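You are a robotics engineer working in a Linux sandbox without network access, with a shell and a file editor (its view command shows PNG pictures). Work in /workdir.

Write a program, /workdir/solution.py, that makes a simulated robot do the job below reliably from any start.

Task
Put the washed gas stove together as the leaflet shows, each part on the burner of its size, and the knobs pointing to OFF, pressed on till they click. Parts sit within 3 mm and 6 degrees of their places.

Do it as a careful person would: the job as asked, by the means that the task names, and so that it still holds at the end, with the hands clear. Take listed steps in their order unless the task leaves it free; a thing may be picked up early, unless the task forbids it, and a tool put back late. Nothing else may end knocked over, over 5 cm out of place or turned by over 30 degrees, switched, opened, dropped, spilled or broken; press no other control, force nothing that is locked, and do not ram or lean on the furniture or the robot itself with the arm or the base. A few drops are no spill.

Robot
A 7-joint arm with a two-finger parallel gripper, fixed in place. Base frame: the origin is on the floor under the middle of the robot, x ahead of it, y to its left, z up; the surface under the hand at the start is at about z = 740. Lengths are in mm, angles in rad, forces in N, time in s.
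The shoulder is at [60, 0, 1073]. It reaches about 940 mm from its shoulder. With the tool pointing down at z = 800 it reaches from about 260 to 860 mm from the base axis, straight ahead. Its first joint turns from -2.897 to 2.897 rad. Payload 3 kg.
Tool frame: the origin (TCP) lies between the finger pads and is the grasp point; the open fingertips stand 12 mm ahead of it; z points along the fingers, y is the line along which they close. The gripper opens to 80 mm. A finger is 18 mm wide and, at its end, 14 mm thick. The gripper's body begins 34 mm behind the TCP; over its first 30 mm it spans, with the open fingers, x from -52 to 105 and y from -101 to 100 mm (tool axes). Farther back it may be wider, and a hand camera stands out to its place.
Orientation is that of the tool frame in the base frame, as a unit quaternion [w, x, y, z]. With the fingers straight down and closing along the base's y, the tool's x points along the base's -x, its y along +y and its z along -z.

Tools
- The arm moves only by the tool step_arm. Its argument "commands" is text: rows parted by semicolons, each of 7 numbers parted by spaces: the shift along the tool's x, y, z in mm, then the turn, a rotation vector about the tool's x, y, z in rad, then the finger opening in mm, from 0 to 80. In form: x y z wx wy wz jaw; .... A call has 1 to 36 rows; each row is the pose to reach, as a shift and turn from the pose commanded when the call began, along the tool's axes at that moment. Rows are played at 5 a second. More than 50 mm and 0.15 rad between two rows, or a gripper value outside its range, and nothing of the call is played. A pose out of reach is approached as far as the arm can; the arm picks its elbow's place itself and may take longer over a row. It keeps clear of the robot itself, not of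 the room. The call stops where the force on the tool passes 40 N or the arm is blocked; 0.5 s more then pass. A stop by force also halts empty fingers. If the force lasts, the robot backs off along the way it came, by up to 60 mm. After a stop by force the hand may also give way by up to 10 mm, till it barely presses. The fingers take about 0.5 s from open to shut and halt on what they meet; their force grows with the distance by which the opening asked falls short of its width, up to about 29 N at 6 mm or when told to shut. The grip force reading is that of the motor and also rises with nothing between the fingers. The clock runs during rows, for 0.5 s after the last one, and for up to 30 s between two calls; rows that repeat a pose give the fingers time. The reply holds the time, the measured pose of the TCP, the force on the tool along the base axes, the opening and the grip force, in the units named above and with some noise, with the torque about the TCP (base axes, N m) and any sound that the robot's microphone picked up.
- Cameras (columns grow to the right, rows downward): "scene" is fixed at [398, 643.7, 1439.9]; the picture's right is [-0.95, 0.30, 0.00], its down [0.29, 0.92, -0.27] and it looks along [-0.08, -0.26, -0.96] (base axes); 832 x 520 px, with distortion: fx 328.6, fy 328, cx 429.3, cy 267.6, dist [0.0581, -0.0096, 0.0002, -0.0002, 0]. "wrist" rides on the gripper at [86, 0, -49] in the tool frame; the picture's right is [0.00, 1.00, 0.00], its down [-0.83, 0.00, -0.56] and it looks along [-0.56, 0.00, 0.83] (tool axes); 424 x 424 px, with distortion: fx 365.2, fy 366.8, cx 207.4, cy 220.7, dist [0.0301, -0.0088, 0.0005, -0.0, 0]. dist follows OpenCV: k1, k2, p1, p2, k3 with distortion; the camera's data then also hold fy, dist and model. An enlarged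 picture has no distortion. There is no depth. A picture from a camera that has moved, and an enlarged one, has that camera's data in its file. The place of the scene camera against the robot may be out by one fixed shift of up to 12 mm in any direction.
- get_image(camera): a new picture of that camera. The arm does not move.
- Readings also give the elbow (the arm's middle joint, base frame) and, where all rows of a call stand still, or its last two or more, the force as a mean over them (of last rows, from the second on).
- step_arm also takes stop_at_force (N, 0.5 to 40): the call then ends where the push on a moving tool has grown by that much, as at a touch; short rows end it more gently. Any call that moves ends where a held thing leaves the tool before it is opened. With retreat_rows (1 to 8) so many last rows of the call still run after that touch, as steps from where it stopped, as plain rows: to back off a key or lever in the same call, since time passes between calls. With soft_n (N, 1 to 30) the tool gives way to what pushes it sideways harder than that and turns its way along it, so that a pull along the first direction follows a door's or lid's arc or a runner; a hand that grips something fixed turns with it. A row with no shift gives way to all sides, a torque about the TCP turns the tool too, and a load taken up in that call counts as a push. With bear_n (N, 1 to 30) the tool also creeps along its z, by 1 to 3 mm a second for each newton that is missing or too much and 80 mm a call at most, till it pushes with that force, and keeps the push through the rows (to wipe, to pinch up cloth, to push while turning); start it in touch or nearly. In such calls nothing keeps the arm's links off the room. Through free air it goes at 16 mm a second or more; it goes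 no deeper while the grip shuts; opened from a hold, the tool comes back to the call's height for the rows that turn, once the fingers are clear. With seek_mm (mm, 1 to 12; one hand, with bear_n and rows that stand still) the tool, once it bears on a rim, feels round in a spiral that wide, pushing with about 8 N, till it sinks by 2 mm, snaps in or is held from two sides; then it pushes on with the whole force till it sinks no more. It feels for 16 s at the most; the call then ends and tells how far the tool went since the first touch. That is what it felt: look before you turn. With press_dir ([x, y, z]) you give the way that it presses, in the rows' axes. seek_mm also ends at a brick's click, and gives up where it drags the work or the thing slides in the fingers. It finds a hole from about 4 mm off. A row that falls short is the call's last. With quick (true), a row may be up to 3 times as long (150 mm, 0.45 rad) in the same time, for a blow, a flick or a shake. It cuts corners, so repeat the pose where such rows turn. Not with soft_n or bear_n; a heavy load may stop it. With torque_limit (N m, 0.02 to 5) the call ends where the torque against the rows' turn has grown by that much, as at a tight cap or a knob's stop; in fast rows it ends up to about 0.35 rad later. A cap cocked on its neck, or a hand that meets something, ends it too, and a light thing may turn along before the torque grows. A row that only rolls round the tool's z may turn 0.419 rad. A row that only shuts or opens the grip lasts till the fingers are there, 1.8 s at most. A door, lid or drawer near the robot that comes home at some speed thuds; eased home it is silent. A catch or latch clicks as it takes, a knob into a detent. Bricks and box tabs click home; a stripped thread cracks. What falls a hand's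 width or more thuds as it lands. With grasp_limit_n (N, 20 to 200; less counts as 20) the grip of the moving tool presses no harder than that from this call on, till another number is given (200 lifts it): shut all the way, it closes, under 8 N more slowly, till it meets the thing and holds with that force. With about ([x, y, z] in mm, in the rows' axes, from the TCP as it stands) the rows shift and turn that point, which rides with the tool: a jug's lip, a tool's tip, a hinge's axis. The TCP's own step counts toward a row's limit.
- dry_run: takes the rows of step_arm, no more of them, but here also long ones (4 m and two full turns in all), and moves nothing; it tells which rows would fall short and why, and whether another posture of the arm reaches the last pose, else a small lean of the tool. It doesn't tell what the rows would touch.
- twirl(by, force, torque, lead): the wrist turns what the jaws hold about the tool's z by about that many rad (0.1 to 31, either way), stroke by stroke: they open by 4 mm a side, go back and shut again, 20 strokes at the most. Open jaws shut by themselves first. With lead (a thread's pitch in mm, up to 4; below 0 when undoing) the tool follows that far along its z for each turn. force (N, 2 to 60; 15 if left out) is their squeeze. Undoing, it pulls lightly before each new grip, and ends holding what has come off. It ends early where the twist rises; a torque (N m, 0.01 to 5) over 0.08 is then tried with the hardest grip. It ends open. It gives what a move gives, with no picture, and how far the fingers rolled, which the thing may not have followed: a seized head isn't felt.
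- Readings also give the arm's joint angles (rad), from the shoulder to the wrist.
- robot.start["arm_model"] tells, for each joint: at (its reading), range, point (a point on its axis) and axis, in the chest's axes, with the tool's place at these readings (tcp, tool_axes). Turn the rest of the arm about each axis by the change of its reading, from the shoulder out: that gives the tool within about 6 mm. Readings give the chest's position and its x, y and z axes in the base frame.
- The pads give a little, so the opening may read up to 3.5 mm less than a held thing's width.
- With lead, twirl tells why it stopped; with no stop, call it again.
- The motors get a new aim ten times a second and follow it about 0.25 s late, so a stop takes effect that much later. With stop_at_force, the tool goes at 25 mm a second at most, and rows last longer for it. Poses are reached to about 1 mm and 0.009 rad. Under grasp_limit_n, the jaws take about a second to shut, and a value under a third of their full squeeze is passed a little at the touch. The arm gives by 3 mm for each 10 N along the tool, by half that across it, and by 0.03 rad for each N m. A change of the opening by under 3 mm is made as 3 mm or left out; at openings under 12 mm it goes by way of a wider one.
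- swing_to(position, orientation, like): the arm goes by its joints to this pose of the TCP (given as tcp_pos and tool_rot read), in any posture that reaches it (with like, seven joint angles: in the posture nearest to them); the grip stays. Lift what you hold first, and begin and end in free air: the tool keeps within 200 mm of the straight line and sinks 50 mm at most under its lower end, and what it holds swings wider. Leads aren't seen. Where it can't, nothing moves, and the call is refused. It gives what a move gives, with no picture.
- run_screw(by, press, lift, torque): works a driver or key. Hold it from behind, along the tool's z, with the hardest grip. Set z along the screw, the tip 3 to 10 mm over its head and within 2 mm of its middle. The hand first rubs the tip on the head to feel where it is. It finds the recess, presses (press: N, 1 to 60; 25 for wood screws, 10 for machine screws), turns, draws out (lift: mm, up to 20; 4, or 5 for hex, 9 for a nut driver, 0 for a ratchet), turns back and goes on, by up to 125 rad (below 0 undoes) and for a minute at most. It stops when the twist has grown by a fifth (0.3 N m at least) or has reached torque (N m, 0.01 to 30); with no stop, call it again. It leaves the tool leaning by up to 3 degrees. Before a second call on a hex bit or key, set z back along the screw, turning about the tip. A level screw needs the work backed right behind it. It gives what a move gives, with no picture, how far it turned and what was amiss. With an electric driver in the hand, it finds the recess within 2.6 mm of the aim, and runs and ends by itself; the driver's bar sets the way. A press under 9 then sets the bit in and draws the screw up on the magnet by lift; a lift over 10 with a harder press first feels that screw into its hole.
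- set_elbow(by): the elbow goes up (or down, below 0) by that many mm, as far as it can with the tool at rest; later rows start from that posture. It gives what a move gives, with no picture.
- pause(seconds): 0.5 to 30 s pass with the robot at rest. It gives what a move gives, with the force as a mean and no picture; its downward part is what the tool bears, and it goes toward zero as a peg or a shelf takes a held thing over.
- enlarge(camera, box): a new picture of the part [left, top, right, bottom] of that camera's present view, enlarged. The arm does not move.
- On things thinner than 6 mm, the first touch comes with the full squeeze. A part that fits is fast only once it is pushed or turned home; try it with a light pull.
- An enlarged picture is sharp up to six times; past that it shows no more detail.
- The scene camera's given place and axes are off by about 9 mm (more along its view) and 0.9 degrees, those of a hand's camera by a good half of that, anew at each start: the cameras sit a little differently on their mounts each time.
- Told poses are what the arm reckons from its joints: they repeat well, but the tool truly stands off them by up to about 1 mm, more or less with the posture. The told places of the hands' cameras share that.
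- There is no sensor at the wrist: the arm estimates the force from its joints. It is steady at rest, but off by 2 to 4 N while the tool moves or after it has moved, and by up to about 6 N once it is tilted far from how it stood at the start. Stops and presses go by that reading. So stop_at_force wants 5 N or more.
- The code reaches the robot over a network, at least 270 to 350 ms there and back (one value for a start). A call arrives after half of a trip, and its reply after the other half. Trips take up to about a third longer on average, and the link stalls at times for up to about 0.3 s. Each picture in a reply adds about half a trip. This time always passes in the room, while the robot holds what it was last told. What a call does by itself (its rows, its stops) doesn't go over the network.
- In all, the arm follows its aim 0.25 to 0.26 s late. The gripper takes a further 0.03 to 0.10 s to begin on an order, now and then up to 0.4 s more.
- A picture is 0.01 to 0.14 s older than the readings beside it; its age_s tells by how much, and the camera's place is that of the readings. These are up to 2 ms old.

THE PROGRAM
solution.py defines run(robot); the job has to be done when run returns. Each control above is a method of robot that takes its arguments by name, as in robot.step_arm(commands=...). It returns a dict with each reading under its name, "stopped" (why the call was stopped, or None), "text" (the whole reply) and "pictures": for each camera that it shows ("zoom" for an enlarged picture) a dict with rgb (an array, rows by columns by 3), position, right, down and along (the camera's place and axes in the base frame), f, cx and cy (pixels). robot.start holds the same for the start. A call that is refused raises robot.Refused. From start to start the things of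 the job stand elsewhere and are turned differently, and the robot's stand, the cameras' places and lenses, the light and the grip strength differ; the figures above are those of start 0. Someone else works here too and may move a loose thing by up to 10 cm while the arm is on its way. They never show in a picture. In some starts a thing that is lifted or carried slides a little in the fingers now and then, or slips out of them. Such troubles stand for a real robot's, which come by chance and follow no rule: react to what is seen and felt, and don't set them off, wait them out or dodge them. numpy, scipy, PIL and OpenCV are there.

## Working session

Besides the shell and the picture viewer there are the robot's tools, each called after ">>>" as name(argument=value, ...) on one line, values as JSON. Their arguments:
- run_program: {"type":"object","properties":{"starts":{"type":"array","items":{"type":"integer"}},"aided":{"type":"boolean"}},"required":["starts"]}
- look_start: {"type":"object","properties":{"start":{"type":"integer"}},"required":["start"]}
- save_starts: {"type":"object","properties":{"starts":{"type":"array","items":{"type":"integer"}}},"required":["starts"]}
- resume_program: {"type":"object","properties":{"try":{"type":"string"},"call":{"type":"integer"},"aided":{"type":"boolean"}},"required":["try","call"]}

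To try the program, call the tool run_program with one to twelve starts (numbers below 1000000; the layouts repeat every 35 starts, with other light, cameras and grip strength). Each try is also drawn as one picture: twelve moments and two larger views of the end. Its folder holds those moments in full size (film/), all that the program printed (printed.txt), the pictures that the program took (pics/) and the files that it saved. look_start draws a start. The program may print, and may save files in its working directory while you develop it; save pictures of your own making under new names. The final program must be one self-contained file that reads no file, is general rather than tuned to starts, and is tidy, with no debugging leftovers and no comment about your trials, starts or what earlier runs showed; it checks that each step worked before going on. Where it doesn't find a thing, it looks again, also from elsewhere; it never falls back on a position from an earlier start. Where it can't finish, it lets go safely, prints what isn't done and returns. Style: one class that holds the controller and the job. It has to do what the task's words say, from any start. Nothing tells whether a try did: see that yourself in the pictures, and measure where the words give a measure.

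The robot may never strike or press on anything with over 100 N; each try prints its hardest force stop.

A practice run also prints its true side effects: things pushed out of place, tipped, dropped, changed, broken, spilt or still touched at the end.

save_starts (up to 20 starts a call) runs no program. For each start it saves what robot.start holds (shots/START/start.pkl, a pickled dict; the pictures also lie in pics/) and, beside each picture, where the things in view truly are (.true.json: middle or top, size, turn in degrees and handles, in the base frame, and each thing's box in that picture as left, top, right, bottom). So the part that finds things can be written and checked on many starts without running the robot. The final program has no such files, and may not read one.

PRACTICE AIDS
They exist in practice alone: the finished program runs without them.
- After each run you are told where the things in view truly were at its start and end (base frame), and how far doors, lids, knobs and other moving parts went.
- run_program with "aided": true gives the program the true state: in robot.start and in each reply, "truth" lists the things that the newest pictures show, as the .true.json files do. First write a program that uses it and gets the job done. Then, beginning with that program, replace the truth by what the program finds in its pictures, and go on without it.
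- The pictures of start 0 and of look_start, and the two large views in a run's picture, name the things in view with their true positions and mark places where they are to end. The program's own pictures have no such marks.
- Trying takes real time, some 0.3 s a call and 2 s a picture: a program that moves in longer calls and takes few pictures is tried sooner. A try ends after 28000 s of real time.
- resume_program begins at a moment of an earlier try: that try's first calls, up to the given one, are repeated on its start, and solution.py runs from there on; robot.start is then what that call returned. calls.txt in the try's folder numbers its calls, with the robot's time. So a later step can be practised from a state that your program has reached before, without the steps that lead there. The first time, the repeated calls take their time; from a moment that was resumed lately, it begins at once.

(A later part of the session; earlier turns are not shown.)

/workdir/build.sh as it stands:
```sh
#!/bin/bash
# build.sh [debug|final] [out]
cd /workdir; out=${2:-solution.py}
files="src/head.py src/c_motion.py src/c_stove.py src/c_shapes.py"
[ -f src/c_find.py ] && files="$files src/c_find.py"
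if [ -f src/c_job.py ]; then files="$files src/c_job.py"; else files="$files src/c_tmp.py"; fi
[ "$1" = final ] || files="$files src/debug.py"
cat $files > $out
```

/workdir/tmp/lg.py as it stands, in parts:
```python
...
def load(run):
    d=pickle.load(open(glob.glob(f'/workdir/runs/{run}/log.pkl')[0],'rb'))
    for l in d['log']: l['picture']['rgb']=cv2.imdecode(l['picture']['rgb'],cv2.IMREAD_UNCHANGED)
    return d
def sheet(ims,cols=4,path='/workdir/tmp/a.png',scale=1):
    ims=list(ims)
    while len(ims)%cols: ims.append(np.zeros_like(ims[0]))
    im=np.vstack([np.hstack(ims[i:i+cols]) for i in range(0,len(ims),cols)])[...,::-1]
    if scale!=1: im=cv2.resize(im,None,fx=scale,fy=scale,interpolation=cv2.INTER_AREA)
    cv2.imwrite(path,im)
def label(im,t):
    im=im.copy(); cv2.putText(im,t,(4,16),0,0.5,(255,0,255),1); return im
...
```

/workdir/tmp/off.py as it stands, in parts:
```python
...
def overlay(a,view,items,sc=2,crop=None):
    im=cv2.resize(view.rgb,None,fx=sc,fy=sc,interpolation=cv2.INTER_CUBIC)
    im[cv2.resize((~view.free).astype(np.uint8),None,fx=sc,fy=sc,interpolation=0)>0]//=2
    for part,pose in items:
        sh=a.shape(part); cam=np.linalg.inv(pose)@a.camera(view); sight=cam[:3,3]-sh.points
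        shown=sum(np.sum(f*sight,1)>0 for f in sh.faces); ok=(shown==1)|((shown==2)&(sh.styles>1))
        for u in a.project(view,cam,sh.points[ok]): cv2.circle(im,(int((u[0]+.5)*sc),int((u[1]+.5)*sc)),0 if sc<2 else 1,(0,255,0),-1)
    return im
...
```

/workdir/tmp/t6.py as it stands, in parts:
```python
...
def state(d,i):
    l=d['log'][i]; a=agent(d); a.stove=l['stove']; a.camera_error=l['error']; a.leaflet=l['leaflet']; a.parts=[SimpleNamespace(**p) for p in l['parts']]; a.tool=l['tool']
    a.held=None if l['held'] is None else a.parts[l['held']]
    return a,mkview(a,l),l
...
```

```bash
cd /workdir && cat src/c_find.py
```

```text
    # ------------------------------------------------------------------ finding the parts

    def plan_view(self, view, z, cell):
        """A picture redrawn from above for things at the level z: the points, the logarithms of
        their colours, and which of them are in sight."""
        middle = self.cast(view, [view.centre], z)[0]
        reach = min(1.05 * np.linalg.norm(middle - self.camera(view)[:3, 3]), 400)
        steps = np.arange(-reach, reach, cell)
        points = middle + np.dstack([*np.meshgrid(steps, steps), np.zeros((len(steps),) * 2)])
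        pixels = self.project(view, self.camera(view), points).astype(np.float32)
        colours = cv2.remap(view.smooth, pixels, None, cv2.INTER_LINEAR, borderMode=cv2.BORDER_REPLICATE)
        return points, np.log(colours), cv2.remap(view.free.astype(np.uint8), pixels, None, cv2.INTER_NEAREST) > 0

    def ground_level(self, point):
        """The level on which things lie at a point; None off the area of the work."""
        x, y, _ = apply(np.linalg.inv(self.stove), point)
        across, behind, _ = apply(np.linalg.inv(self.leaflet), point)
        if abs(x) > 720 or not -300 < y < 330 or (abs(across) < 220 and behind > 0):
            return None
        return self.stove[2, 3] if abs(x) < 260 and -170 < y < 100 else self.board_level()

    def find_leaflet(self, views):
        """Finds the foot of the leaflet, where the paper meets the warmer wood of the counter."""
        def step(feet, xs):
            points = np.array([[apply(foot, block(xs, [y], [0])) for y in (-4, 4)] for foot in feet])
            steps = []
            for view in views:
                pixels = np.rint(self.project(view, self.camera(view), points)).astype(int)
                column, row = np.moveaxis(pixels.clip(0, len(view.free) - 1), -1, 0)
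                warmth = np.log(view.smooth[..., 0] / view.smooth[..., 2])[row, column]
                steps.append(np.ma.array(warmth[:, 0] - warmth[:, 1], mask=~view.free[row, column].all(1)))
            return np.ma.array(steps).mean(0)

        feet = [self.stove @ shift(0, y, -STOVE_HEIGHT) @ turn(z=angle * DEG)
                for y in range(130, 330, 3) for angle in range(-24, 25)]
        contrasts = step(feet, np.arange(-140, 141, 10)).filled(0).mean(1)
        if contrasts.max() > 0.12:
            foot, xs = feet[contrasts.argmax()], np.arange(-400, 401, 4)
            paper = (step([foot], xs)[0] - contrasts.max() / 2).filled(0)
            self.leaflet = foot @ shift(x=xs[np.convolve(paper, np.ones(105), "same").argmax()])
            self.leaflet_half_width = 216

    def round_things(self, view, kind, ground):
        """Places on a level where a view shows the round outline of a kind of part."""
        cell = 1.5
        height = {"drip dish": 12, "pan support": 6, "knob": 10}.get(kind, MIDDLE[kind])
        points, logs, seen = self.plan_view(view, ground + height, cell)
        image = logs[..., 2] - logs[..., 0] if kind == "burner crown" else logs.mean(2)
        dy, dx = np.gradient(cv2.GaussianBlur(image, (0, 0), 0.7))
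        slope = seen * (dx + 1j * dy)
        slope = slope / (np.abs(slope) + {"drip dish": 0.015, "burner crown": 0.04}.get(kind, 0.08))
        order = 2 if kind == "drip dish" else 1
        slope = slope ** order
        places = []
        for size in BURNERS if kind in ("burner crown", "burner cap") else [None]:
            radius = self.radius(SimpleNamespace(kind=kind, size=size)) - 2.5 * (kind == "drip dish")
            steps = np.arange(-int(radius / cell) - 5, int(radius / cell) + 6) * cell
            spoke = steps + 1j * steps[:, None]
            kernel = np.exp(-((np.abs(spoke) - radius) / 2.8) ** 2)
            if kind == "pan support":
                kernel -= np.exp(-((np.abs(spoke) - 65) / 2.8) ** 2)
            kernel = kernel / np.abs(kernel).sum() * np.exp(1j * order * np.angle(spoke))
            score = sum(cv2.filter2D(take(slope).astype(np.float32), -1, take(kernel).astype(np.float32),
                                     borderType=cv2.BORDER_CONSTANT) for take in (np.real, np.imag))
            peaks = (score == maximum_filter(score, 15)) & (score > (0.24 if kind == "drip dish" else 0.3)) & seen
            places += [SimpleNamespace(kind=kind, size=size, pose=shift(*point[:2], ground), score=value)
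                       for value, point in zip(score[peaks], points[peaks]) if self.ground_level(point) == ground]
        return places

    def looks_right(self, part, pose, views):
        """Whether the colour inside the fitted outline is that of the part."""
        votes = []
        for view in views:
            inside = self.mask(view, part, pose).astype(np.uint8)
            around = (cv2.dilate(inside, np.ones((13, 13), np.uint8)) > inside) & view.free
            inside = (cv2.erode(inside, np.ones((3, 3), np.uint8)) > 0) & view.free
            if inside.sum() > 100 and around.any():
                change = np.log(np.median(view.smooth[inside], 0) / np.percentile(view.smooth[around], 75, axis=0))
                light, warmth = change.mean(), change[0] - change[2]
                votes.append({"drip dish": warmth < 0.2, "burner crown": warmth > 0.15}.get(
                    part.kind, light < -0.35 and warmth < 0.15))
        return bool(votes) and np.mean(votes) >= 0.5

    def views_on(self, point, views):
        pixels = [self.project(view, self.camera(view), point) for view in views]
        return [view for view, pixel in zip(views, pixels) if np.abs(pixel - view.centre).max() < 230]

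    def locate(self, part, guess, views, fresh=False):
        """The best fit near a guess. A part that does not fit well is also tried shifted, turned
        and tipped; for a fresh one, the guess gives no more than the place."""
        views = self.views_on(guess[:3, 3], views)
        if not views:
            return guess, 0.0
        frees = [self.clear_of_others(view, part, guess) for view in views]
        middle = shift(z=MIDDLE[part.kind])

        def best_of(starts, spread):
            return max((self.fit(part, start, views, spread, frees=frees) for start in starts), key=lambda f: f[1])

        def better(old, new, by=0.0):
            return new if new[1] > old[1] + by else old

        steady, loose = (15, 15, 4, 0.04, 0.04, 0.3), (15, 15, 8, 0.4, 0.4, 0.4)
        yaws = {"knob": range(0, 360, 30), "pan support": range(0, 90, 10)}.get(part.kind, [0])
        best = (guess, 0.0) if fresh else best_of([guess], steady)
        if best[1] < 0.75:
            level = shift(*apply(guess, middle[:3, 3])) @ np.linalg.inv(middle)
            best = better(best, best_of([level @ turn(z=yaw * DEG) for yaw in yaws], steady))
        if 0.3 < best[1] < 0.8:
            best = better(best, best_of([shift(*step) @ best[0] for step in
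                                         (*circle(3.5, 0, np.arange(6) * np.pi / 3), (0, 0, -BOARD_HEIGHT))], steady))
        if 0.3 < best[1] < 0.78:
            tip = 0.15 if self.radius(part) > 50 else 0.45
            tipped = best_of([best[0] @ middle @ turn(*axis) @ turn(z=yaw * DEG) @ np.linalg.inv(middle)
                              for axis in circle(tip, 0, np.arange(6) * np.pi / 3)
                              for yaw in (range(0, 360, 45) if part.kind == "knob" else [0])], loose)
            best = better(best, better(tipped, best_of([tipped[0]], loose)), 0.06)
        return best

    def overlap(self, part, other):
        return np.linalg.norm((part.pose - other.pose)[:3, 3]) < 0.6 * (self.radius(part) + self.radius(other))

    def identify(self, views, kinds=KINDS):
        """Finds the loose parts of some kinds that the views show, and notes their poses."""
        seated = [part for part in self.parts if part.burner]
        places = [place for kind, view, ground in product(kinds, views, (self.board_level(), self.stove[2, 3]))
                  for place in self.round_things(view, kind, ground)]
        found, tried = [], []
        for place in sorted(places, key=lambda place: (place.kind != "pan support", -place.score)):
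            if (any(self.overlap(place, probe) for probe in found if probe.quality > 0.75)
                    or any(self.overlap(place, part) for part in seated if part.kind == place.kind)
                    or any((old.kind, old.size) == (place.kind, place.size)
                           and np.abs(old.pose - place.pose).max() < 8 for old in tried)):
                continue
            tried.append(place)
            for size in BURNERS if place.kind == "drip dish" else [place.size]:
                probe = SimpleNamespace(kind=place.kind, size=size)
                if self.looks_right(probe, place.pose, views):
                    probe.pose, probe.quality = self.locate(probe, place.pose, views, fresh=True)
                    if probe.quality > GOOD_FIT and self.looks_right(probe, probe.pose, views):
                        found.append(probe)
        taken = []
        for probe in sorted(found, key=lambda probe: -probe.quality):
            alike = [part for part in self.parts if (part.kind, part.size) == (probe.kind, probe.size)
                     and not any(part is other for other in (self.held, *seated, *taken))]
            if alike and not any(self.overlap(probe, part) for part in taken):
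                part = min(alike, key=lambda part: 30 if part.pose is None else np.abs(part.pose - probe.pose).max())
                part.pose = probe.pose
                taken.append(part)

    def survey(self):
        """Looks over both boards and the counter behind the stove."""
        views = [self.look_at(apply(self.stove, [x, y, BOARD_HEIGHT - STOVE_HEIGHT]), 380, 20, yaw)
                 for x, y, yaw in ((400, -130, 30), (500, -40, 0), (470, 130, 20), (290, 130, -20), (0, 170, 0),
                                   (-300, 120, 20), (-470, 100, -20), (-480, -60, 0), (-370, -130, -30))]
        self.find_leaflet(views[3:6])
        self.identify(views)

    def look_for(self, part, near):
        """Searches for a part, first round a point and then all over the work's area."""
        part.pose = None
        local = apply(np.linalg.inv(self.stove), near)
        spots = sorted(product((-520, -350, -170, 0, 170, 350, 520), (-120, 110)),
                       key=lambda spot: np.linalg.norm(spot - local[:2]))
        stations = [(*local[:2], 330, 22, 0), (*local[:2], 300, 30, 80), (*local[:2], 230, 30, -50)]
        stations += [(*spot, distance, tilt, yaw) for distance, tilt, yaw in ((340, 20, 0), (280, 34, 70))
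                     for spot in spots]
        for x, y, distance, tilt, yaw in stations:
            target = apply(self.stove, [x, y, 0])
            target[2] = self.ground_level(target) or self.board_level()
            self.identify([self.look_at(target, distance, tilt, yaw)], [part.kind])
            if part.pose is not None:
                return
        raise Unfinished(f"the {self.name(part)} was not found")
```

```bash
cd /workdir && cat src/c_job.py src/debug.py
```

```text
    # ------------------------------------------------------------------ choosing grips

    def grips(self, part, for_pressing):
        """Ways to hold a part: the tool's pose in the part's frame, the opening, the width that
        the fingers should then read, and a cost."""
        across, around = 2 * self.radius(part), range(0, 360, 15)
        pitches = (0, -10, 10, -20, 20, -28, 28, -36, 36, -44, 44)
        # Each hold: yaws, the pinched point, the roll, the level of the fingertips, the width, a cost.
        if part.kind == "drip dish":
            holds = [(around, (0, -61 * side, 8.5), -9 * side, 4.6, 0, 0) for side in (-1, 1)]
        elif part.kind == "burner crown":
            holds = [(around, (0, 0, 14), 0, 4, across, 0), (around, (0, 0, 14), 0, 10, across, 2)]
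        elif part.kind == "burner cap":
            holds = [(around, (0, 0, 9), 0, 4, across, 0), (around, (0, 0, 9), 0, 7, across, 3)]
        elif part.kind == "pan support":
            holds = [(range(45, 360, 90), (43 * side, 0, 49), 0, 40, 6, 0.3 * (side > 0)) for side in (-1, 1)]
        else:
            holds = [((90, 270), (0, 0, 21), 0, 15.6, 11, 0)]
            if for_pressing:
                pitches = 0, -6, 6
            else:
                holds += [(around, (0, 0, 9), 0, 3, across, 1), (around, (0, 0, 12), 0, 9.5, across, 3)]
        grips = []
        for (yaws, pinch, roll, tips, width, cost), pitch in product(holds, pitches):
            sin, cos = np.sin(pitch * DEG), np.cos(pitch * DEG)
            x = 10 * np.clip(sin, -0.5, 0.5)
            z = 12 - (pinch[2] - tips - abs(10 - abs(x)) * abs(sin)) / cos
            hold = shift(*pinch) @ DOWN @ turn(x=roll * DEG) @ turn(y=-pitch * DEG) @ shift(-x, 0, -z)
            grips += [SimpleNamespace(pose=turn(z=yaw * DEG) @ hold, opening=min(width + 14, 80), width=width,
                                      cost=cost + (pitch / 20) ** 2) for yaw in yaws]
        return grips

    def plan(self, part, goals, for_pressing=False):
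        """The best grip with which the part can be taken and also be put at one of the goals."""
        if not goals:
            return None
        maps, grips = self.height_maps(part), self.grips(part, for_pressing)
        picks = np.array([part.pose @ grip.pose for grip in grips])
        costs = (np.array([grip.cost for grip in grips]) + self.strain(picks)
                 + 0.5 * self.strain(picks @ shift(z=-STAND_OFF))
                 + (picks[:, 2, 1] / 0.25) ** 2 + (1 - picks[:, 2, 2] ** 2) * 3)
        best = SimpleNamespace(cost=np.inf)
        for i in np.argsort(costs):
            if costs[i] >= best.cost - 0.5:
                break
            cost = costs[i] + max(self.crowding(pose, grips[i].opening, maps)
                                  for pose in (picks[i], picks[i] @ shift(z=-STAND_OFF)))
            if cost < best.cost:
                goal, further = self.choose_goal(picks[i], grips[i].pose, grips[i].opening, goals, maps)
                if cost + further < best.cost:
                    best = SimpleNamespace(grip=grips[i], goal=goal, cost=cost + further)
        return best if np.isfinite(best.cost) else None

    def choose_goal(self, start, grip, opening, goals, maps):
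        """Of the poses at which a part may end, the one best reached from a tool pose."""
        def raised(pose):
            return shift(z=max(0.0, self.stove[2, 3] + 70 - pose[2, 3])) @ pose

        tools = np.array(goals) @ grip
        costs = 0.5 * self.strain(tools @ shift(z=-STAND_OFF))
        for i in np.flatnonzero(np.isfinite(costs)):
            way = np.array(self.line(raised(start), raised(tools[i]), 120.0, eased=False, swing=0.4))
            costs[i] += 6 * np.isinf(self.strain(way)).mean() + 0.06 * len(way)
        best, cost = self.cheapest(tools, costs, opening, maps)
        return None if best is None else goals[best], cost

    def seat(self, part, burner):
        return self.stove @ shift(BURNERS[burner], STEM_Y * (part.kind == "knob"), SEAT_LEVEL[part.kind])

    def seats(self, part, burner):
        step = {"pan support": 90, "knob": 360}.get(part.kind, 15)
        return [self.seat(part, burner) @ turn(z=yaw * DEG) for yaw in range(0, 360, step)]

    @staticmethod
    def misplacement(part, pose, goal):
        """How far a pose is from a goal: aside and above in mm, tipped and turned in degrees."""
        local = np.linalg.inv(goal) @ pose
        yaw = np.arctan2(local[1, 0] - local[0, 1], local[0, 0] + local[1, 1])
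        turned = {"pan support": wrap(4 * yaw) / 4, "knob": yaw}.get(part.kind, 0.0)
        return np.hypot(*local[:2, 3]), local[2, 3], np.arccos(min(local[2, 2], 1)) / DEG, abs(turned) / DEG

    # ------------------------------------------------------------------ taking and putting

    def take(self, part, goals, for_pressing=False):
        """Looks at the part from close by, grips it and lifts it. Returns the plan if it is held."""
        for _ in range(5):
            plan = self.plan(part, goals, for_pressing)
            if plan is None:
                return None
            self.jaw = plan.grip.opening
            self.travel(part.pose @ plan.grip.pose @ shift(z=-STAND_OFF))
            view, believed = self.look(), part.pose
            pose, quality = self.locate(part, believed, [view])
            if quality < GOOD_FIT or not self.looks_right(part, pose, [view]):
                self.look_for(part, believed[:3, 3])
                continue
            part.pose = pose
            target = pose @ plan.grip.pose
            if (np.all(np.abs(difference(self.tool @ shift(z=STAND_OFF), target)) < np.repeat([8, 0.12], 3))
                    and np.isfinite(self.crowding(target, self.jaw, self.height_maps(part)))):
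                break
        else:
            return None
        if not (self.glide(target @ shift(z=-26), 12) and self.creep(target, 1.0, 8)):
            self.glide(self.aim @ shift(z=-STAND_OFF), 12)
            return None
        self.grip(0)
        self.play([self.aim] * 2, pressing=True)
        if abs(self.width - plan.grip.width) > 5:
            self.let_go(plan.grip.opening)
            return None
        self.held, part.in_hand, part.burner = part, np.linalg.inv(self.tool) @ pose, None
        self.glide(shift(z=12) @ self.aim, 3)
        self.glide(shift(z=25) @ self.aim, 8)
        return plan if self.check_load(plan) else None

    def creep(self, goal, step, force):
        """A slow move that ends at a touch; it goes on if nothing is felt once the arm is at rest."""
        for _ in range(3):
            if self.glide(goal, step, stop_at_force=force):
                return True
            if "changed by" not in str(self.reply["stopped"]):
                break
            force = 1.0 + force
        return False

    def let_go(self, opening):
        self.held = None
        self.grip(opening)
        self.glide(self.aim @ shift(z=-20), 4)
        self.glide(self.aim @ shift(z=20 - STAND_OFF), 20)

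    def check_load(self, plan):
        """Measures how the part sits in the fingers. If it is gone, it is searched for."""
        part = self.held
        if abs(self.width - plan.grip.width) < 5:
            view, guess = self.look(), self.tool @ part.in_hand
            spread = (4, 4, 4, 0.1, 0.1, 0.05) if part.kind != "knob" else (3, 3, 3, 0.02, 0.02, 0.02)
            pinch = self.tool @ shift(z=6)
            pose, quality = self.fit(part, guess, [view], spread, 3.5, [view.free])
            if quality < 0.7:
                slides = [shift(x, 0, z) @ turn(y=angle) for x in (-4, 0, 4) for z in (0, 4) for angle in (0, -0.15, 0.15)]
                slides += [turn(x=angle) for angle in (-0.12, 0.12)]
                other = max((self.fit(part, pinch @ slide @ np.linalg.inv(pinch) @ guess, [view], spread, 3.5,
                                      [view.free]) for slide in slides), key=lambda fit: fit[1])
                if other[1] > quality + 0.05:
                    pose, quality = other
            if quality > 0.42:
                part.in_hand, part.pose = np.linalg.inv(self.tool) @ pose, pose
                return True
            if plan.grip.width > 0:
                return True
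        self.let_go(plan.grip.opening)
        self.look_for(part, self.tool[:3, 3])
        return False

    def tool_for(self, part, goal):
        """The tool pose that brings the held part to a goal; a round part may end turned."""
        return goal @ np.linalg.inv(part.in_hand)

    def put(self, part, plan, engagement):
        """Carries the held part to the plan's goal and lowers it there till it is borne."""
        goal = plan.goal
        for offset in (np.zeros(3), *circle(1.6, 0, np.arange(0, 360, 90) * DEG),
                       *circle(3.0, 0, np.arange(30, 360, 60) * DEG)):
            hover = shift(z=engagement + 16) @ self.tool_for(part, goal)
            if np.linalg.norm((hover - self.tool)[:2, 3]) < 8:
                self.glide(hover, 6)
            elif not self.travel(hover):
                if not self.check_load(plan):
                    return False
                continue
            if not self.check_load(plan):
                return False
            target = shift(*offset) @ self.tool_for(part, goal)
            self.glide(shift(z=engagement + 5) @ target, 4)
            self.glide(shift(z=engagement + 3) @ target, 2)
            self.glide(shift(z=-3) @ target, 0.8, stop_at_force=6)
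            if self.tool[2, 3] - target[2, 3] < 0.5 * max(engagement, 8):
                return True
        return True

    def press(self):
        """Pushes the held knob down its stem, a little at a time, till it clicks."""
        clicked, start = False, self.aim
        for _ in range(11):
            pushed = self.glide(shift(z=-1.5) @ self.aim, 0.55, pressing=True)
            clicked = self.heard_click()
            if clicked or not pushed:
                break
        self.glide(shift(z=self.tool[2, 3] - start[2, 3] + 0.5) @ start, 2, pressing=True)
        return clicked

    def heard_click(self):
        return any(sound in line for line in self.reply["text"].splitlines() if "heard" in line
                   for sound in ("snap", "click"))

    def is_seated(self, part, burner, views):
        """Measures a part on its seat; one that is not in place counts as loose again."""
        seat = self.seat(part, burner)
        pose, quality = self.locate(part, part.pose, views)
        aside, above, tipped, turned = self.misplacement(part, pose, seat)
        if quality > 0.45 and aside < 2.6 and abs(above) < 3 and tipped < 4.5 and turned < 4.5:
            part.pose, part.burner = min(self.seats(part, burner), key=lambda s: np.abs(s - pose).max()), burner
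            return True
        part.pose, part.burner = pose, None
        return False

    def free_spots(self, part):
        """Poses on the front of the top plate at which a knob can stand till its turn."""
        heights = self.height_maps(part)[0]
        spots = [self.stove @ shift(x, -120) for x in (-85, 85, 228)]
        return [spot @ turn(z=yaw * DEG) for spot in spots for yaw in range(-75, 136, 15)
                if self.height_at(heights, apply(spot, circle(12, 0, np.arange(8)))).max() < spot[2, 3] + 1]

    def set_aside(self, part):
        plan = self.take(part, self.free_spots(part))
        if plan and self.put(part, plan, 0):
            part.pose = plan.goal
            self.let_go(plan.grip.opening)

    def effort(self, part, goals, for_pressing=False):
        plan = self.plan(part, goals, for_pressing)
        return np.inf if plan is None else plan.cost

    def rescue_knobs(self):
        """Sets aside at once any knob that the assembled burners would put out of reach."""
        others, knobs = self.parts[:-3], self.parts[-3:]
        for knob in knobs:
            if knob.pose is None:
                continue
            lying = [part.pose for part in others]
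            for part, burner in zip(others, cycle(BURNERS)):
                part.pose = self.seat(part, burner)
            later = min(self.effort(knob, self.seats(knob, "small"), True), self.effort(knob, self.free_spots(knob)))
            for part, pose in zip(others, lying):
                part.pose = pose
            if later > 6 and self.effort(knob, self.free_spots(knob)) < later - 2:
                self.set_aside(knob)

    def install(self, part, burner):
        knob = part.kind == "knob"
        for _ in range(6):
            if part.pose is None:
                self.look_for(part, self.stove[:3, 3])
            if knob and self.effort(part, self.seats(part, burner), True) > 7:
                self.set_aside(part)
                continue
            plan = self.take(part, self.seats(part, burner), knob)
            if not (plan and self.put(part, plan, ENGAGEMENT[part.kind])):
                continue
            clicked = not knob or self.heard_click() or self.press()
            part.pose = plan.goal
            self.let_go(plan.grip.opening)
            if self.is_seated(part, burner, [self.look()]) and clicked:
                return
            part.burner = None
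        raise Unfinished(f"the {self.name(part)} could not be seated on the {burner} burner")

    # ------------------------------------------------------------------ the job

    @staticmethod
    def name(part):
        return f"{part.size} {part.kind}" if part.size else part.kind

    def assemble(self):
        self.find_stove()
        self.calibrate()
        self.survey()
        self.rescue_knobs()
        for kind in KINDS:
            for burner in BURNERS:
                loose = [part for part in self.parts if part.kind == kind and not part.burner
                         and part.size in (None, burner)]
                self.install(min(loose, key=lambda part: part.pose is None), burner)


def run(robot):
    StoveAssembler(robot).assemble()


# ---- development wrapper
import pickle, time, traceback, sys
np.set_printoptions(suppress=True, precision=2, linewidth=200)
class Spy:
    def __init__(s, robot):
        s.r = robot; s.start = robot.start; s.Refused = robot.Refused; s.truth = robot.start.get('truth'); s.calls = 0; s.t = 0
    def __getattr__(s, name):
        f = getattr(s.r, name)
        def g(**kw):
            o = f(**kw); s.calls += 1; s.t = o.get('t', s.t)
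            if o.get('truth') is not None and name in ('get_image', 'enlarge'): s.truth = o['truth']
            ex = [l[:170] for l in o['text'].split('\n')[7:] if not l.startswith(('joint', 'elbow', 'chest', 'stops so')) and 'changed by as much' not in l] if name == 'step_arm' else []
            if ex: print('   !', s.calls, sys._getframe(2).f_code.co_name, sys._getframe(3).f_code.co_name, ex, np.round(o['tcp_pos']))
            return o
        return g
class Debug(StoveAssembler):
    def __init__(s, robot):
        s.log = []; s.moves = []; s.qs = []; s.summary = []; s.events = []; s.tries = 0
        StoveAssembler.__init__(s, Spy(robot))
    def note(s, reply):
        StoveAssembler.note(s, reply)
        s.moves.append((s.robot.calls, s.tool.copy(), reply['joint angles'], reply['elbow'], reply['ft_force'], reply['width'], reply['stopped'], getattr(s, 'aim', None)))
    def view_of(s, picture):
        v = StoveAssembler.view_of(s, picture)
        p = dict(picture); p['rgb'] = cv2.imencode('.png', picture['rgb'])[1]
        f = sys._getframe(1); tags = []
        while f is not None and f.f_code.co_name != 'run': tags.append(f.f_code.co_name); f = f.f_back
        v.index = len(s.log)
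        s.log.append(dict(tag='<'.join(tags[1:]), picture=p, truth=s.robot.truth, width=s.width, tool=s.tool.copy(), call=s.robot.calls, stove=s.stove, error=s.camera_error.copy(), mount=s.mount, leaflet=s.leaflet,
                          parts=[dict(vars(q)) for q in s.parts], held=None if s.held is None else [q is s.held for q in s.parts].index(True)))
        return v
    def adjust(s, sightings, with_camera):
        e = StoveAssembler.adjust(s, sightings, with_camera); s.last_adjust = (len(sightings), sum(len(q.marks) for q in sightings), round(e, 3)); return e
    def calibrate(s):
        StoveAssembler.calibrate(s)
        print('calibrated', s.last_adjust, s.camera_error * [1, 1, 1, 1000, 1000, 1000], 'stove', s.stove[:3, 3], round(np.degrees(np.arctan2(s.stove[1, 0], s.stove[0, 0])), 2), 'pics', len(s.log))
    def tr(s, part, pose):
        if not s.robot.truth: return ''
        half = {'drip dish': 6, 'burner crown': 10, 'burner cap': 7.5, 'pan support': 27, 'knob': 13.5}[part.kind]
        c = apply(pose, [0, 0, half]); T = [t for t in s.robot.truth if t['name'].endswith(s.name(part))]
        if not T: return 'truth none'
        t = min(T, key=lambda t: np.linalg.norm(c - t['centre'])); dy = np.degrees(np.arctan2(pose[1, 0] - pose[0, 1], pose[0, 0] + pose[1, 1])) - t['yaw']
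        dy = {'knob': (dy + 180) % 360 - 180, 'pan support': (dy + 45) % 90 - 45}.get(part.kind, 0)
        return f"vs truth {(c - t['centre']).round(1)} tilt {np.degrees(np.arccos(min(1, pose[2, 2]))):.1f}/{t['tilt']} dyaw {dy:.1f}"
    def local(s, pose): return apply(np.linalg.inv(s.stove), pose[:3, 3]).round()
    def survey(s):
        StoveAssembler.survey(s)
        print('leaflet', s.local(s.leaflet), round(np.degrees(difference(s.stove, s.leaflet)[5])), s.leaflet_half_width, 'missing', [s.name(p) for p in s.parts if p.pose is None])
    def install(s, part, burner):
        print('==', s.name(part), burner, None if part.pose is None else s.local(part.pose), 'call', s.robot.calls); s.tries = 0
        try: StoveAssembler.install(s, part, burner)
        finally: s.summary.append(s.tries)
    def set_aside(s, part):
        print('-- aside', s.local(part.pose)); StoveAssembler.set_aside(s, part)
    def look_for(s, part, near):
        print('  LOOKFOR', s.name(part), 'pic', len(s.log)); s.events.append('lookfor ' + s.name(part)); StoveAssembler.look_for(s, part, near); print('  found', s.local(part.pose), s.tr(part, part.pose))
    def plan(s, part, goals, for_pressing=False):
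        plan = StoveAssembler.plan(s, part, goals, for_pressing)
        if sys._getframe(1).f_code.co_name == 'take':
            if plan is None: print('  plan NONE')
            else:
                T = part.pose @ plan.grip.pose; G = plan.goal @ plan.grip.pose; az = lambda T: np.arctan2(T[1, 3], T[0, 3] - 60)
                print(f'  plan c{plan.cost:.1f} lean {np.degrees(np.arccos(min(1, -T[2, 2]))):.0f}->{np.degrees(np.arccos(min(1, -G[2, 2]))):.0f} w{plan.grip.width:.0f} yaw {np.degrees(s.heading(T)[0] - az(T)):.0f}->{np.degrees(s.heading(G)[0] - az(G)):.0f}')
        return plan
    def locate(s, part, guess, views, fresh=False):
        pose, q = StoveAssembler.locate(s, part, guess, views, fresh); s.last_q = q
        if not fresh: print(f'  locate pic {views[-1].index} q {q:.2f} moved', (pose - guess)[:3, 3].round(1), s.tr(part, pose))
        return pose, q
    def fit(s, *a, **k):
        r = StoveAssembler.fit(s, *a, **k); s.qs.append(r[1]); return r
    def take(s, *a):
        s.tries += 1; return StoveAssembler.take(s, *a)
    def check_load(s, plan):
        part = s.held; s.qs = []; w = s.width; n = len(s.log)
        ok = StoveAssembler.check_load(s, plan)
        d = difference(np.linalg.inv(plan.grip.pose), part.in_hand); d[:3] = part.in_hand[:3, 3] - np.linalg.inv(plan.grip.pose)[:3, 3]
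        print(f'  load pic {n} {ok} w {w} q {s.qs[0] if s.qs else -1:.2f}/{max(s.qs[:21], default=-1):.2f} off', d[:3].round(1), np.degrees(d[3:]).round(1), s.tr(part, s.tool @ part.in_hand) if ok else '')
        return ok
    def glide(s, goal, step=30.0, **o):
        ok = StoveAssembler.glide(s, goal, step, **o); who = sys._getframe(1).f_code.co_name
        if who == 'put' and o or who == 'creep' and not ok or who == 'press' and (s.heard_click() or not ok): print('   ', who, 'err', (s.tool - goal)[:3, 3].round(1), 'F', s.force, 'w', s.width)
        return ok
    def is_seated(s, part, burner, views):
        ok = StoveAssembler.is_seated(s, part, burner, views)
        print('  SEATED' if ok else '  NOT SEATED', s.tr(part, s.seat(part, burner)))
        if not ok: s.events.append('not seated ' + s.name(part))
        return ok
    def misplacement(s, part, pose, goal):
        m = StoveAssembler.misplacement(part, pose, goal); print('  misplacement', np.round(m, 1)); return m
def run(robot):
    t0 = time.process_time(); d = Debug(robot); out = sys.stdout; sys.stdout = open('diag.txt', 'w'); err = ''
    try: d.assemble()
    except Exception: err = traceback.format_exc(); print(err)
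    finally:
        sys.stdout.close(); sys.stdout = out; print(err[-300:], d.summary, d.events)
        pickle.dump(dict(log=d.log, moves=d.moves, stove=d.stove, error=d.camera_error), open('log.pkl', 'wb'))
        print('calls', d.robot.calls, 'pics', len(d.log), 'sim', d.robot.t, 'cpu', round(time.process_time() - t0))
```

```bash
cd /workdir && cat tmp/off.py tmp/t6.py tmp/lg.py && ls runs runs/014* && cat runs/014*/diag.txt | cut -c1-220 | head -70
```

```text
import sys,time; sys.path.insert(0,'/workdir/tmp')
from lg import *
from sol import *
import sol
KIND={'drip dish':'drip dish','burner crown':'burner crown','burner cap':'burner cap','pan support':'pan support','stove knob':'knob'}
HALF={'drip dish':6,'burner crown':10,'burner cap':7.5,'pan support':27,'knob':13.5}
class Rb: start=pickle.load(open('/workdir/shots/0/start.pkl','rb'))
def agent(d,l=None):
    a=StoveAssembler(Rb); a.stove=d['stove']; a.camera_error=d['error']; a.mount=d['log'][0]['mount']; a.leaflet=a.stove@shift(0,125,-66); return a
def mkview(a,l):
    a.width=l['width']; return a.view_of(l['picture'])
def tparts(truth):
    out=[]
    for t in truth:
        for k,v in KIND.items():
            if t['name'].endswith(k):
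                size=t['name'].split()[0] if t['name']!=k else None
                pose=shift(*t['centre'])@turn(z=t['yaw']*DEG)@shift(z=-HALF[v])
                out.append(SimpleNamespace(kind=v,size=size,pose=pose,tilt=t['tilt'],t=t))
    return out
def alltruth(start):
    import json; return json.load(open(f'/workdir/shots/{start%35}/pics/000_scene.true.json'))['things']
def overlay(a,view,items,sc=2,crop=None):
    im=cv2.resize(view.rgb,None,fx=sc,fy=sc,interpolation=cv2.INTER_CUBIC)
    im[cv2.resize((~view.free).astype(np.uint8),None,fx=sc,fy=sc,interpolation=0)>0]//=2
    for part,pose in items:
        sh=a.shape(part); cam=np.linalg.inv(pose)@a.camera(view); sight=cam[:3,3]-sh.points
        shown=sum(np.sum(f*sight,1)>0 for f in sh.faces); ok=(shown==1)|((shown==2)&(sh.styles>1))
        for u in a.project(view,cam,sh.points[ok]): cv2.circle(im,(int((u[0]+.5)*sc),int((u[1]+.5)*sc)),0 if sc<2 else 1,(0,255,0),-1)
    return im
def tilt(p): return np.degrees(np.arccos(min(1,p[2,2])))
def yawof(p): return np.degrees(np.arctan2(p[1,0]-p[0,1],p[0,0]+p[1,1]))
from off import *
def state(d,i):
    l=d['log'][i]; a=agent(d); a.stove=l['stove']; a.camera_error=l['error']; a.leaflet=l['leaflet']; a.parts=[SimpleNamespace(**p) for p in l['parts']]; a.tool=l['tool']
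    a.held=None if l['held'] is None else a.parts[l['held']]
    return a,mkview(a,l),l
if __name__=='__main__':
    d=load(sys.argv[1]); ims=[]
    for i in eval(sys.argv[2]):
        a,v,l=state(d,i); n=d['log'][min(i+1,len(d['log'])-1)]
        if a.held: items=[(a.held,a.tool@n['parts'][l['held']]['in_hand'])]
        else: items=[(p,p.pose) for p in (SimpleNamespace(**q) for q in n['parts']) if p.pose is not None and np.linalg.norm((p.pose-a.tool)[:3,3])<200]
        ims.append(label(overlay(a,v,items,1),f"{i} {l['tag'][:30]}"))
        if a.held: print(i,[(t['centre'],t['tilt']) for t in l['truth'] or [] if t['name'].endswith(a.name(a.held))],a.tool[:3,3],l['width'])
    sheet(ims,4)
import pickle,cv2,numpy as np,sys,glob
def load(run):
    d=pickle.load(open(glob.glob(f'/workdir/runs/{run}/log.pkl')[0],'rb'))
    for l in d['log']: l['picture']['rgb']=cv2.imdecode(l['picture']['rgb'],cv2.IMREAD_UNCHANGED)
    return d
def sheet(ims,cols=4,path='/workdir/tmp/a.png',scale=1):
    ims=list(ims)
    while len(ims)%cols: ims.append(np.zeros_like(ims[0]))
    im=np.vstack([np.hstack(ims[i:i+cols]) for i in range(0,len(ims),cols)])[...,::-1]
    if scale!=1: im=cv2.resize(im,None,fx=scale,fy=scale,interpolation=cv2.INTER_AREA)
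    cv2.imwrite(path,im)
def label(im,t):
    im=im.copy(); cv2.putText(im,t,(4,16),0,0.5,(255,0,255),1); return im
if __name__=='__main__':
    d=load(sys.argv[1]); L=d['log']; idx=eval(sys.argv[2])
    sheet([label(L[i]['picture']['rgb'],f"{i%len(L)} {L[i]['tag'][:40]}") for i in idx],int(sys.argv[3]) if len(sys.argv)>3 else 4,scale=float(sys.argv[4]) if len(sys.argv)>4 else 1)
runs:
002_start1
004_start0
005_start0
006_start0
007_start9
008_start9
009_start9
010_start9
011_start13
011_start19
012_start13
012_start19
013_start10
013_start15
013_start18
013_start26
013_start27
013_start3
013_start33
013_start5
014_start16

runs/014_start16:
calls.txt
diag.txt
film
film.png
log.pkl
pics
printed.txt
solution.py
calibrated (11, 39, np.float64(0.103)) [-2.04  3.33 11.22 -2.91  4.78 -3.55] stove [471.3 301.2 807.1] -45.03 pics 13
leaflet [-12. 182. -66.] -7 216 missing []
== large drip dish large [537.  34. -58.] call 44
  plan c1.4 lean 9->9 w0 yaw 111->-72
  locate pic 22 q 0.90 moved [-0.1  0.2  0.5] vs truth [-0.2 -0.9  1.4] tilt 0.2/0 dyaw 0.0
   ! 49 grip take ['gripper_force: 31.1'] [814. -71. 766.]
   ! 50 take take ['gripper_force: 31.2'] [814. -71. 766.]
   ! 54 grip let_go ['gripper_force: 0.2'] [815. -70. 803.]
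  LOOKFOR large drip dish pic 24
  found [531.  37. -58.] vs truth [ 0.7 -0.6  0.9] tilt 0.1/0 dyaw 0.0
  load pic 23 False w 0.0 q 0.00/0.00 off [-0.3 -0.2  0.4] [-0.2 -0.1  0. ] 
  plan c1.4 lean 9->9 w0 yaw 94->-31
  locate pic 25 q 0.90 moved [-0.2 -0.1  0.3] vs truth [ 0.5 -0.7  1.2] tilt 0.2/0 dyaw 0.0
   ! 63 grip take ['gripper_force: 34.3'] [810. -48. 765.]
   ! 64 take take ['gripper_force: 34.2'] [810. -48. 765.]
   ! 68 grip let_go ['gripper_force: 0.2'] [811. -48. 802.]
  LOOKFOR large drip dish pic 27
  found [534.  35. -58.] vs truth [ 0.2 -0.7  0.6] tilt 0.6/0 dyaw 0.0
  load pic 26 False w 2.3 q 0.00/0.00 off [ 0.1  0.2 -0.4] [ 0.4  0.1 -0.2] 
  plan c1.4 lean 8->9 w0 yaw 94->-72
  locate pic 28 q 0.89 moved [-0.3  0.1  0.6] vs truth [-0.1 -0.6  1.2] tilt 0.2/0 dyaw 0.0
   ! 77 grip take ['gripper_force: 30.3'] [811. -50. 767.]
   ! 78 take take ['gripper_force: 30.8'] [811. -50. 767.]
  load pic 29 True w 0.0 q 0.00/0.62 off [7.7 0.1 4.7] [-7.9 -0.2 -1.3] vs truth [ 1.5  3.2 -1.6] tilt 8.1/1 dyaw 0.0
   ! 82 travel put ['gripper_force: 30.6'] [370. 481. 864.]
  load pic 30 True w 0.0 q 0.00/0.56 off [14.6  0.7  2.6] [-13.5   0.7  -2.8] vs truth [-2.1 -0.7  0.6] tilt 5.9/8 dyaw 0.0
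    put err [ 0.3 -0.1  2. ] F [-0.2 -1.5  4.4] w 0.0
   ! 87 grip let_go ['gripper_force: 0.1'] [375. 480. 828.]
  locate pic 31 q 0.83 moved [1.5 0.4 0.6] vs truth [ 0.7 -0.2  1.6] tilt 0.1/0 dyaw 0.0
  misplacement [1.5 0.6 0.1 0. ]
  SEATED vs truth [-0.9 -0.5  1.1] tilt 0.0/0 dyaw 0.0
== small drip dish small [ 537. -121.  -58.] call 90
  plan c0.7 lean 9->9 w0 yaw 39->-55
  locate pic 32 q 0.92 moved [-0.2  0.1  0.6] vs truth [ 0.3 -0.4  1.6] tilt 0.1/0 dyaw 0.0
   ! 95 grip take ['gripper_force: 32.5'] [ 734. -111.  766.]
   ! 96 take take ['gripper_force: 32.6'] [ 734. -111.  766.]
   ! 100 grip let_go ['gripper_force: 0.0'] [ 734. -110.  803.]
  LOOKFOR small drip dish pic 34
  found [ 535. -118.  -59.] vs truth [-0.8  0.5  0.5] tilt 3.2/0 dyaw 0.0
  load pic 33 False w 0.0 q 0.00/0.00 off [-1.1  0.3  0.4] [-0.1 -0.1  0.2] 
  plan c0.5 lean 6->9 w0 yaw 39->-55
  locate pic 35 q 0.90 moved [ 0.5 -0.7  1.1] vs truth [-0.5  0.   1.6] tilt 0.6/0 dyaw 0.0
   ! 109 grip take ['gripper_force: 32.2'] [ 735. -109.  767.]
   ! 110 take take ['gripper_force: 32.1'] [ 735. -109.  767.]
   ! 114 grip let_go ['gripper_force: 0.1'] [ 735. -109.  804.]
  LOOKFOR small drip dish pic 37
  found [ 535. -116.  -60.] vs truth [ 0.6  0.6 -0.5] tilt 3.3/0 dyaw 0.0
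  load pic 36 False w 0.0 q 0.00/0.00 off [0.1 0.5 0.4] [0.2 0.1 0. ] 
  plan c0.5 lean 6->9 w0 yaw 23->-69
  locate pic 38 q 0.93 moved [ 0.5 -0.7  2. ] vs truth [1.  0.2 1.6] tilt 0.4/0 dyaw 0.0
   ! 123 grip take ['gripper_force: 34.0'] [ 752. -100.  766.]
   ! 124 take take ['gripper_force: 33.7'] [ 752. -100.  766.]
   ! 128 grip let_go ['gripper_force: 0.0'] [751. -99. 803.]
  LOOKFOR small drip dish pic 40
  found [ 534. -119.  -58.] vs truth [ 0.8 -0.3  1.2] tilt 0.1/0 dyaw 0.0
  load pic 39 False w 2.1 q 0.00/0.00 off [-0.1 -0.3 -0.1] [-0.1  0.1  0.2] 
  plan c0.8 lean 9->9 w0 yaw 17->16
  locate pic 41 q 0.91 moved [-0.1  0.2  0.1] vs truth [ 0.7 -0.1  1.3] tilt 0.1/0 dyaw 0.0
   ! 137 grip take ['gripper_force: 31.8'] [ 766. -222.  767.]
   ! 138 take take ['gripper_force: 31.8'] [ 766. -222.  767.]
   ! 142 grip let_go ['gripper_force: 0.0'] [ 766. -223.  803.]
  LOOKFOR small drip dish pic 43
  found [ 529. -127.  -58.] vs truth [ 0.6 -0.8  1.4] tilt 0.1/0 dyaw 0.0
  load pic 42 False w 0.0 q 0.00/0.00 off [ 0.  -0.   0.6] [0.1 0.2 0.1] 
  plan c0.8 lean 9->9 w0 yaw 33->30
  locate pic 44 q 0.96 moved [ 0.1  0.6 -0.1] vs truth [ 0.7 -0.2  1.3] tilt 0.1/0 dyaw 0.0
   ! 151 grip take ['gripper_force: 34.0'] [ 773. -221.  766.]
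   ! 152 take take ['gripper_force: 33.4'] [ 773. -221.  766.]
   ! 156 grip let_go ['gripper_force: 0.1'] [ 774. -222.  803.]
  LOOKFOR small drip dish pic 46
```

```bash
cd /workdir && ./build.sh debug tmp/sol.py && cd tmp && export OMP_NUM_THREADS=1 && cat > t7.py <<'EOF'
from t6 import *
d=load(sys.argv[1]); ims=[]
for i in eval(sys.argv[2]):
    a,v,l=state(d,i)
    ims.append(label(overlay(a,v,[(a.held,a.tool@a.held.in_hand)],2),f"{i} {l['tag'][:30]}"))
    ims.append(cv2.resize(v.rgb,None,fx=2,fy=2,interpolation=cv2.INTER_CUBIC))
sheet(ims,2)
EOF
python t7.py 014_start16 "[23]"
```

```text
(no output)
```

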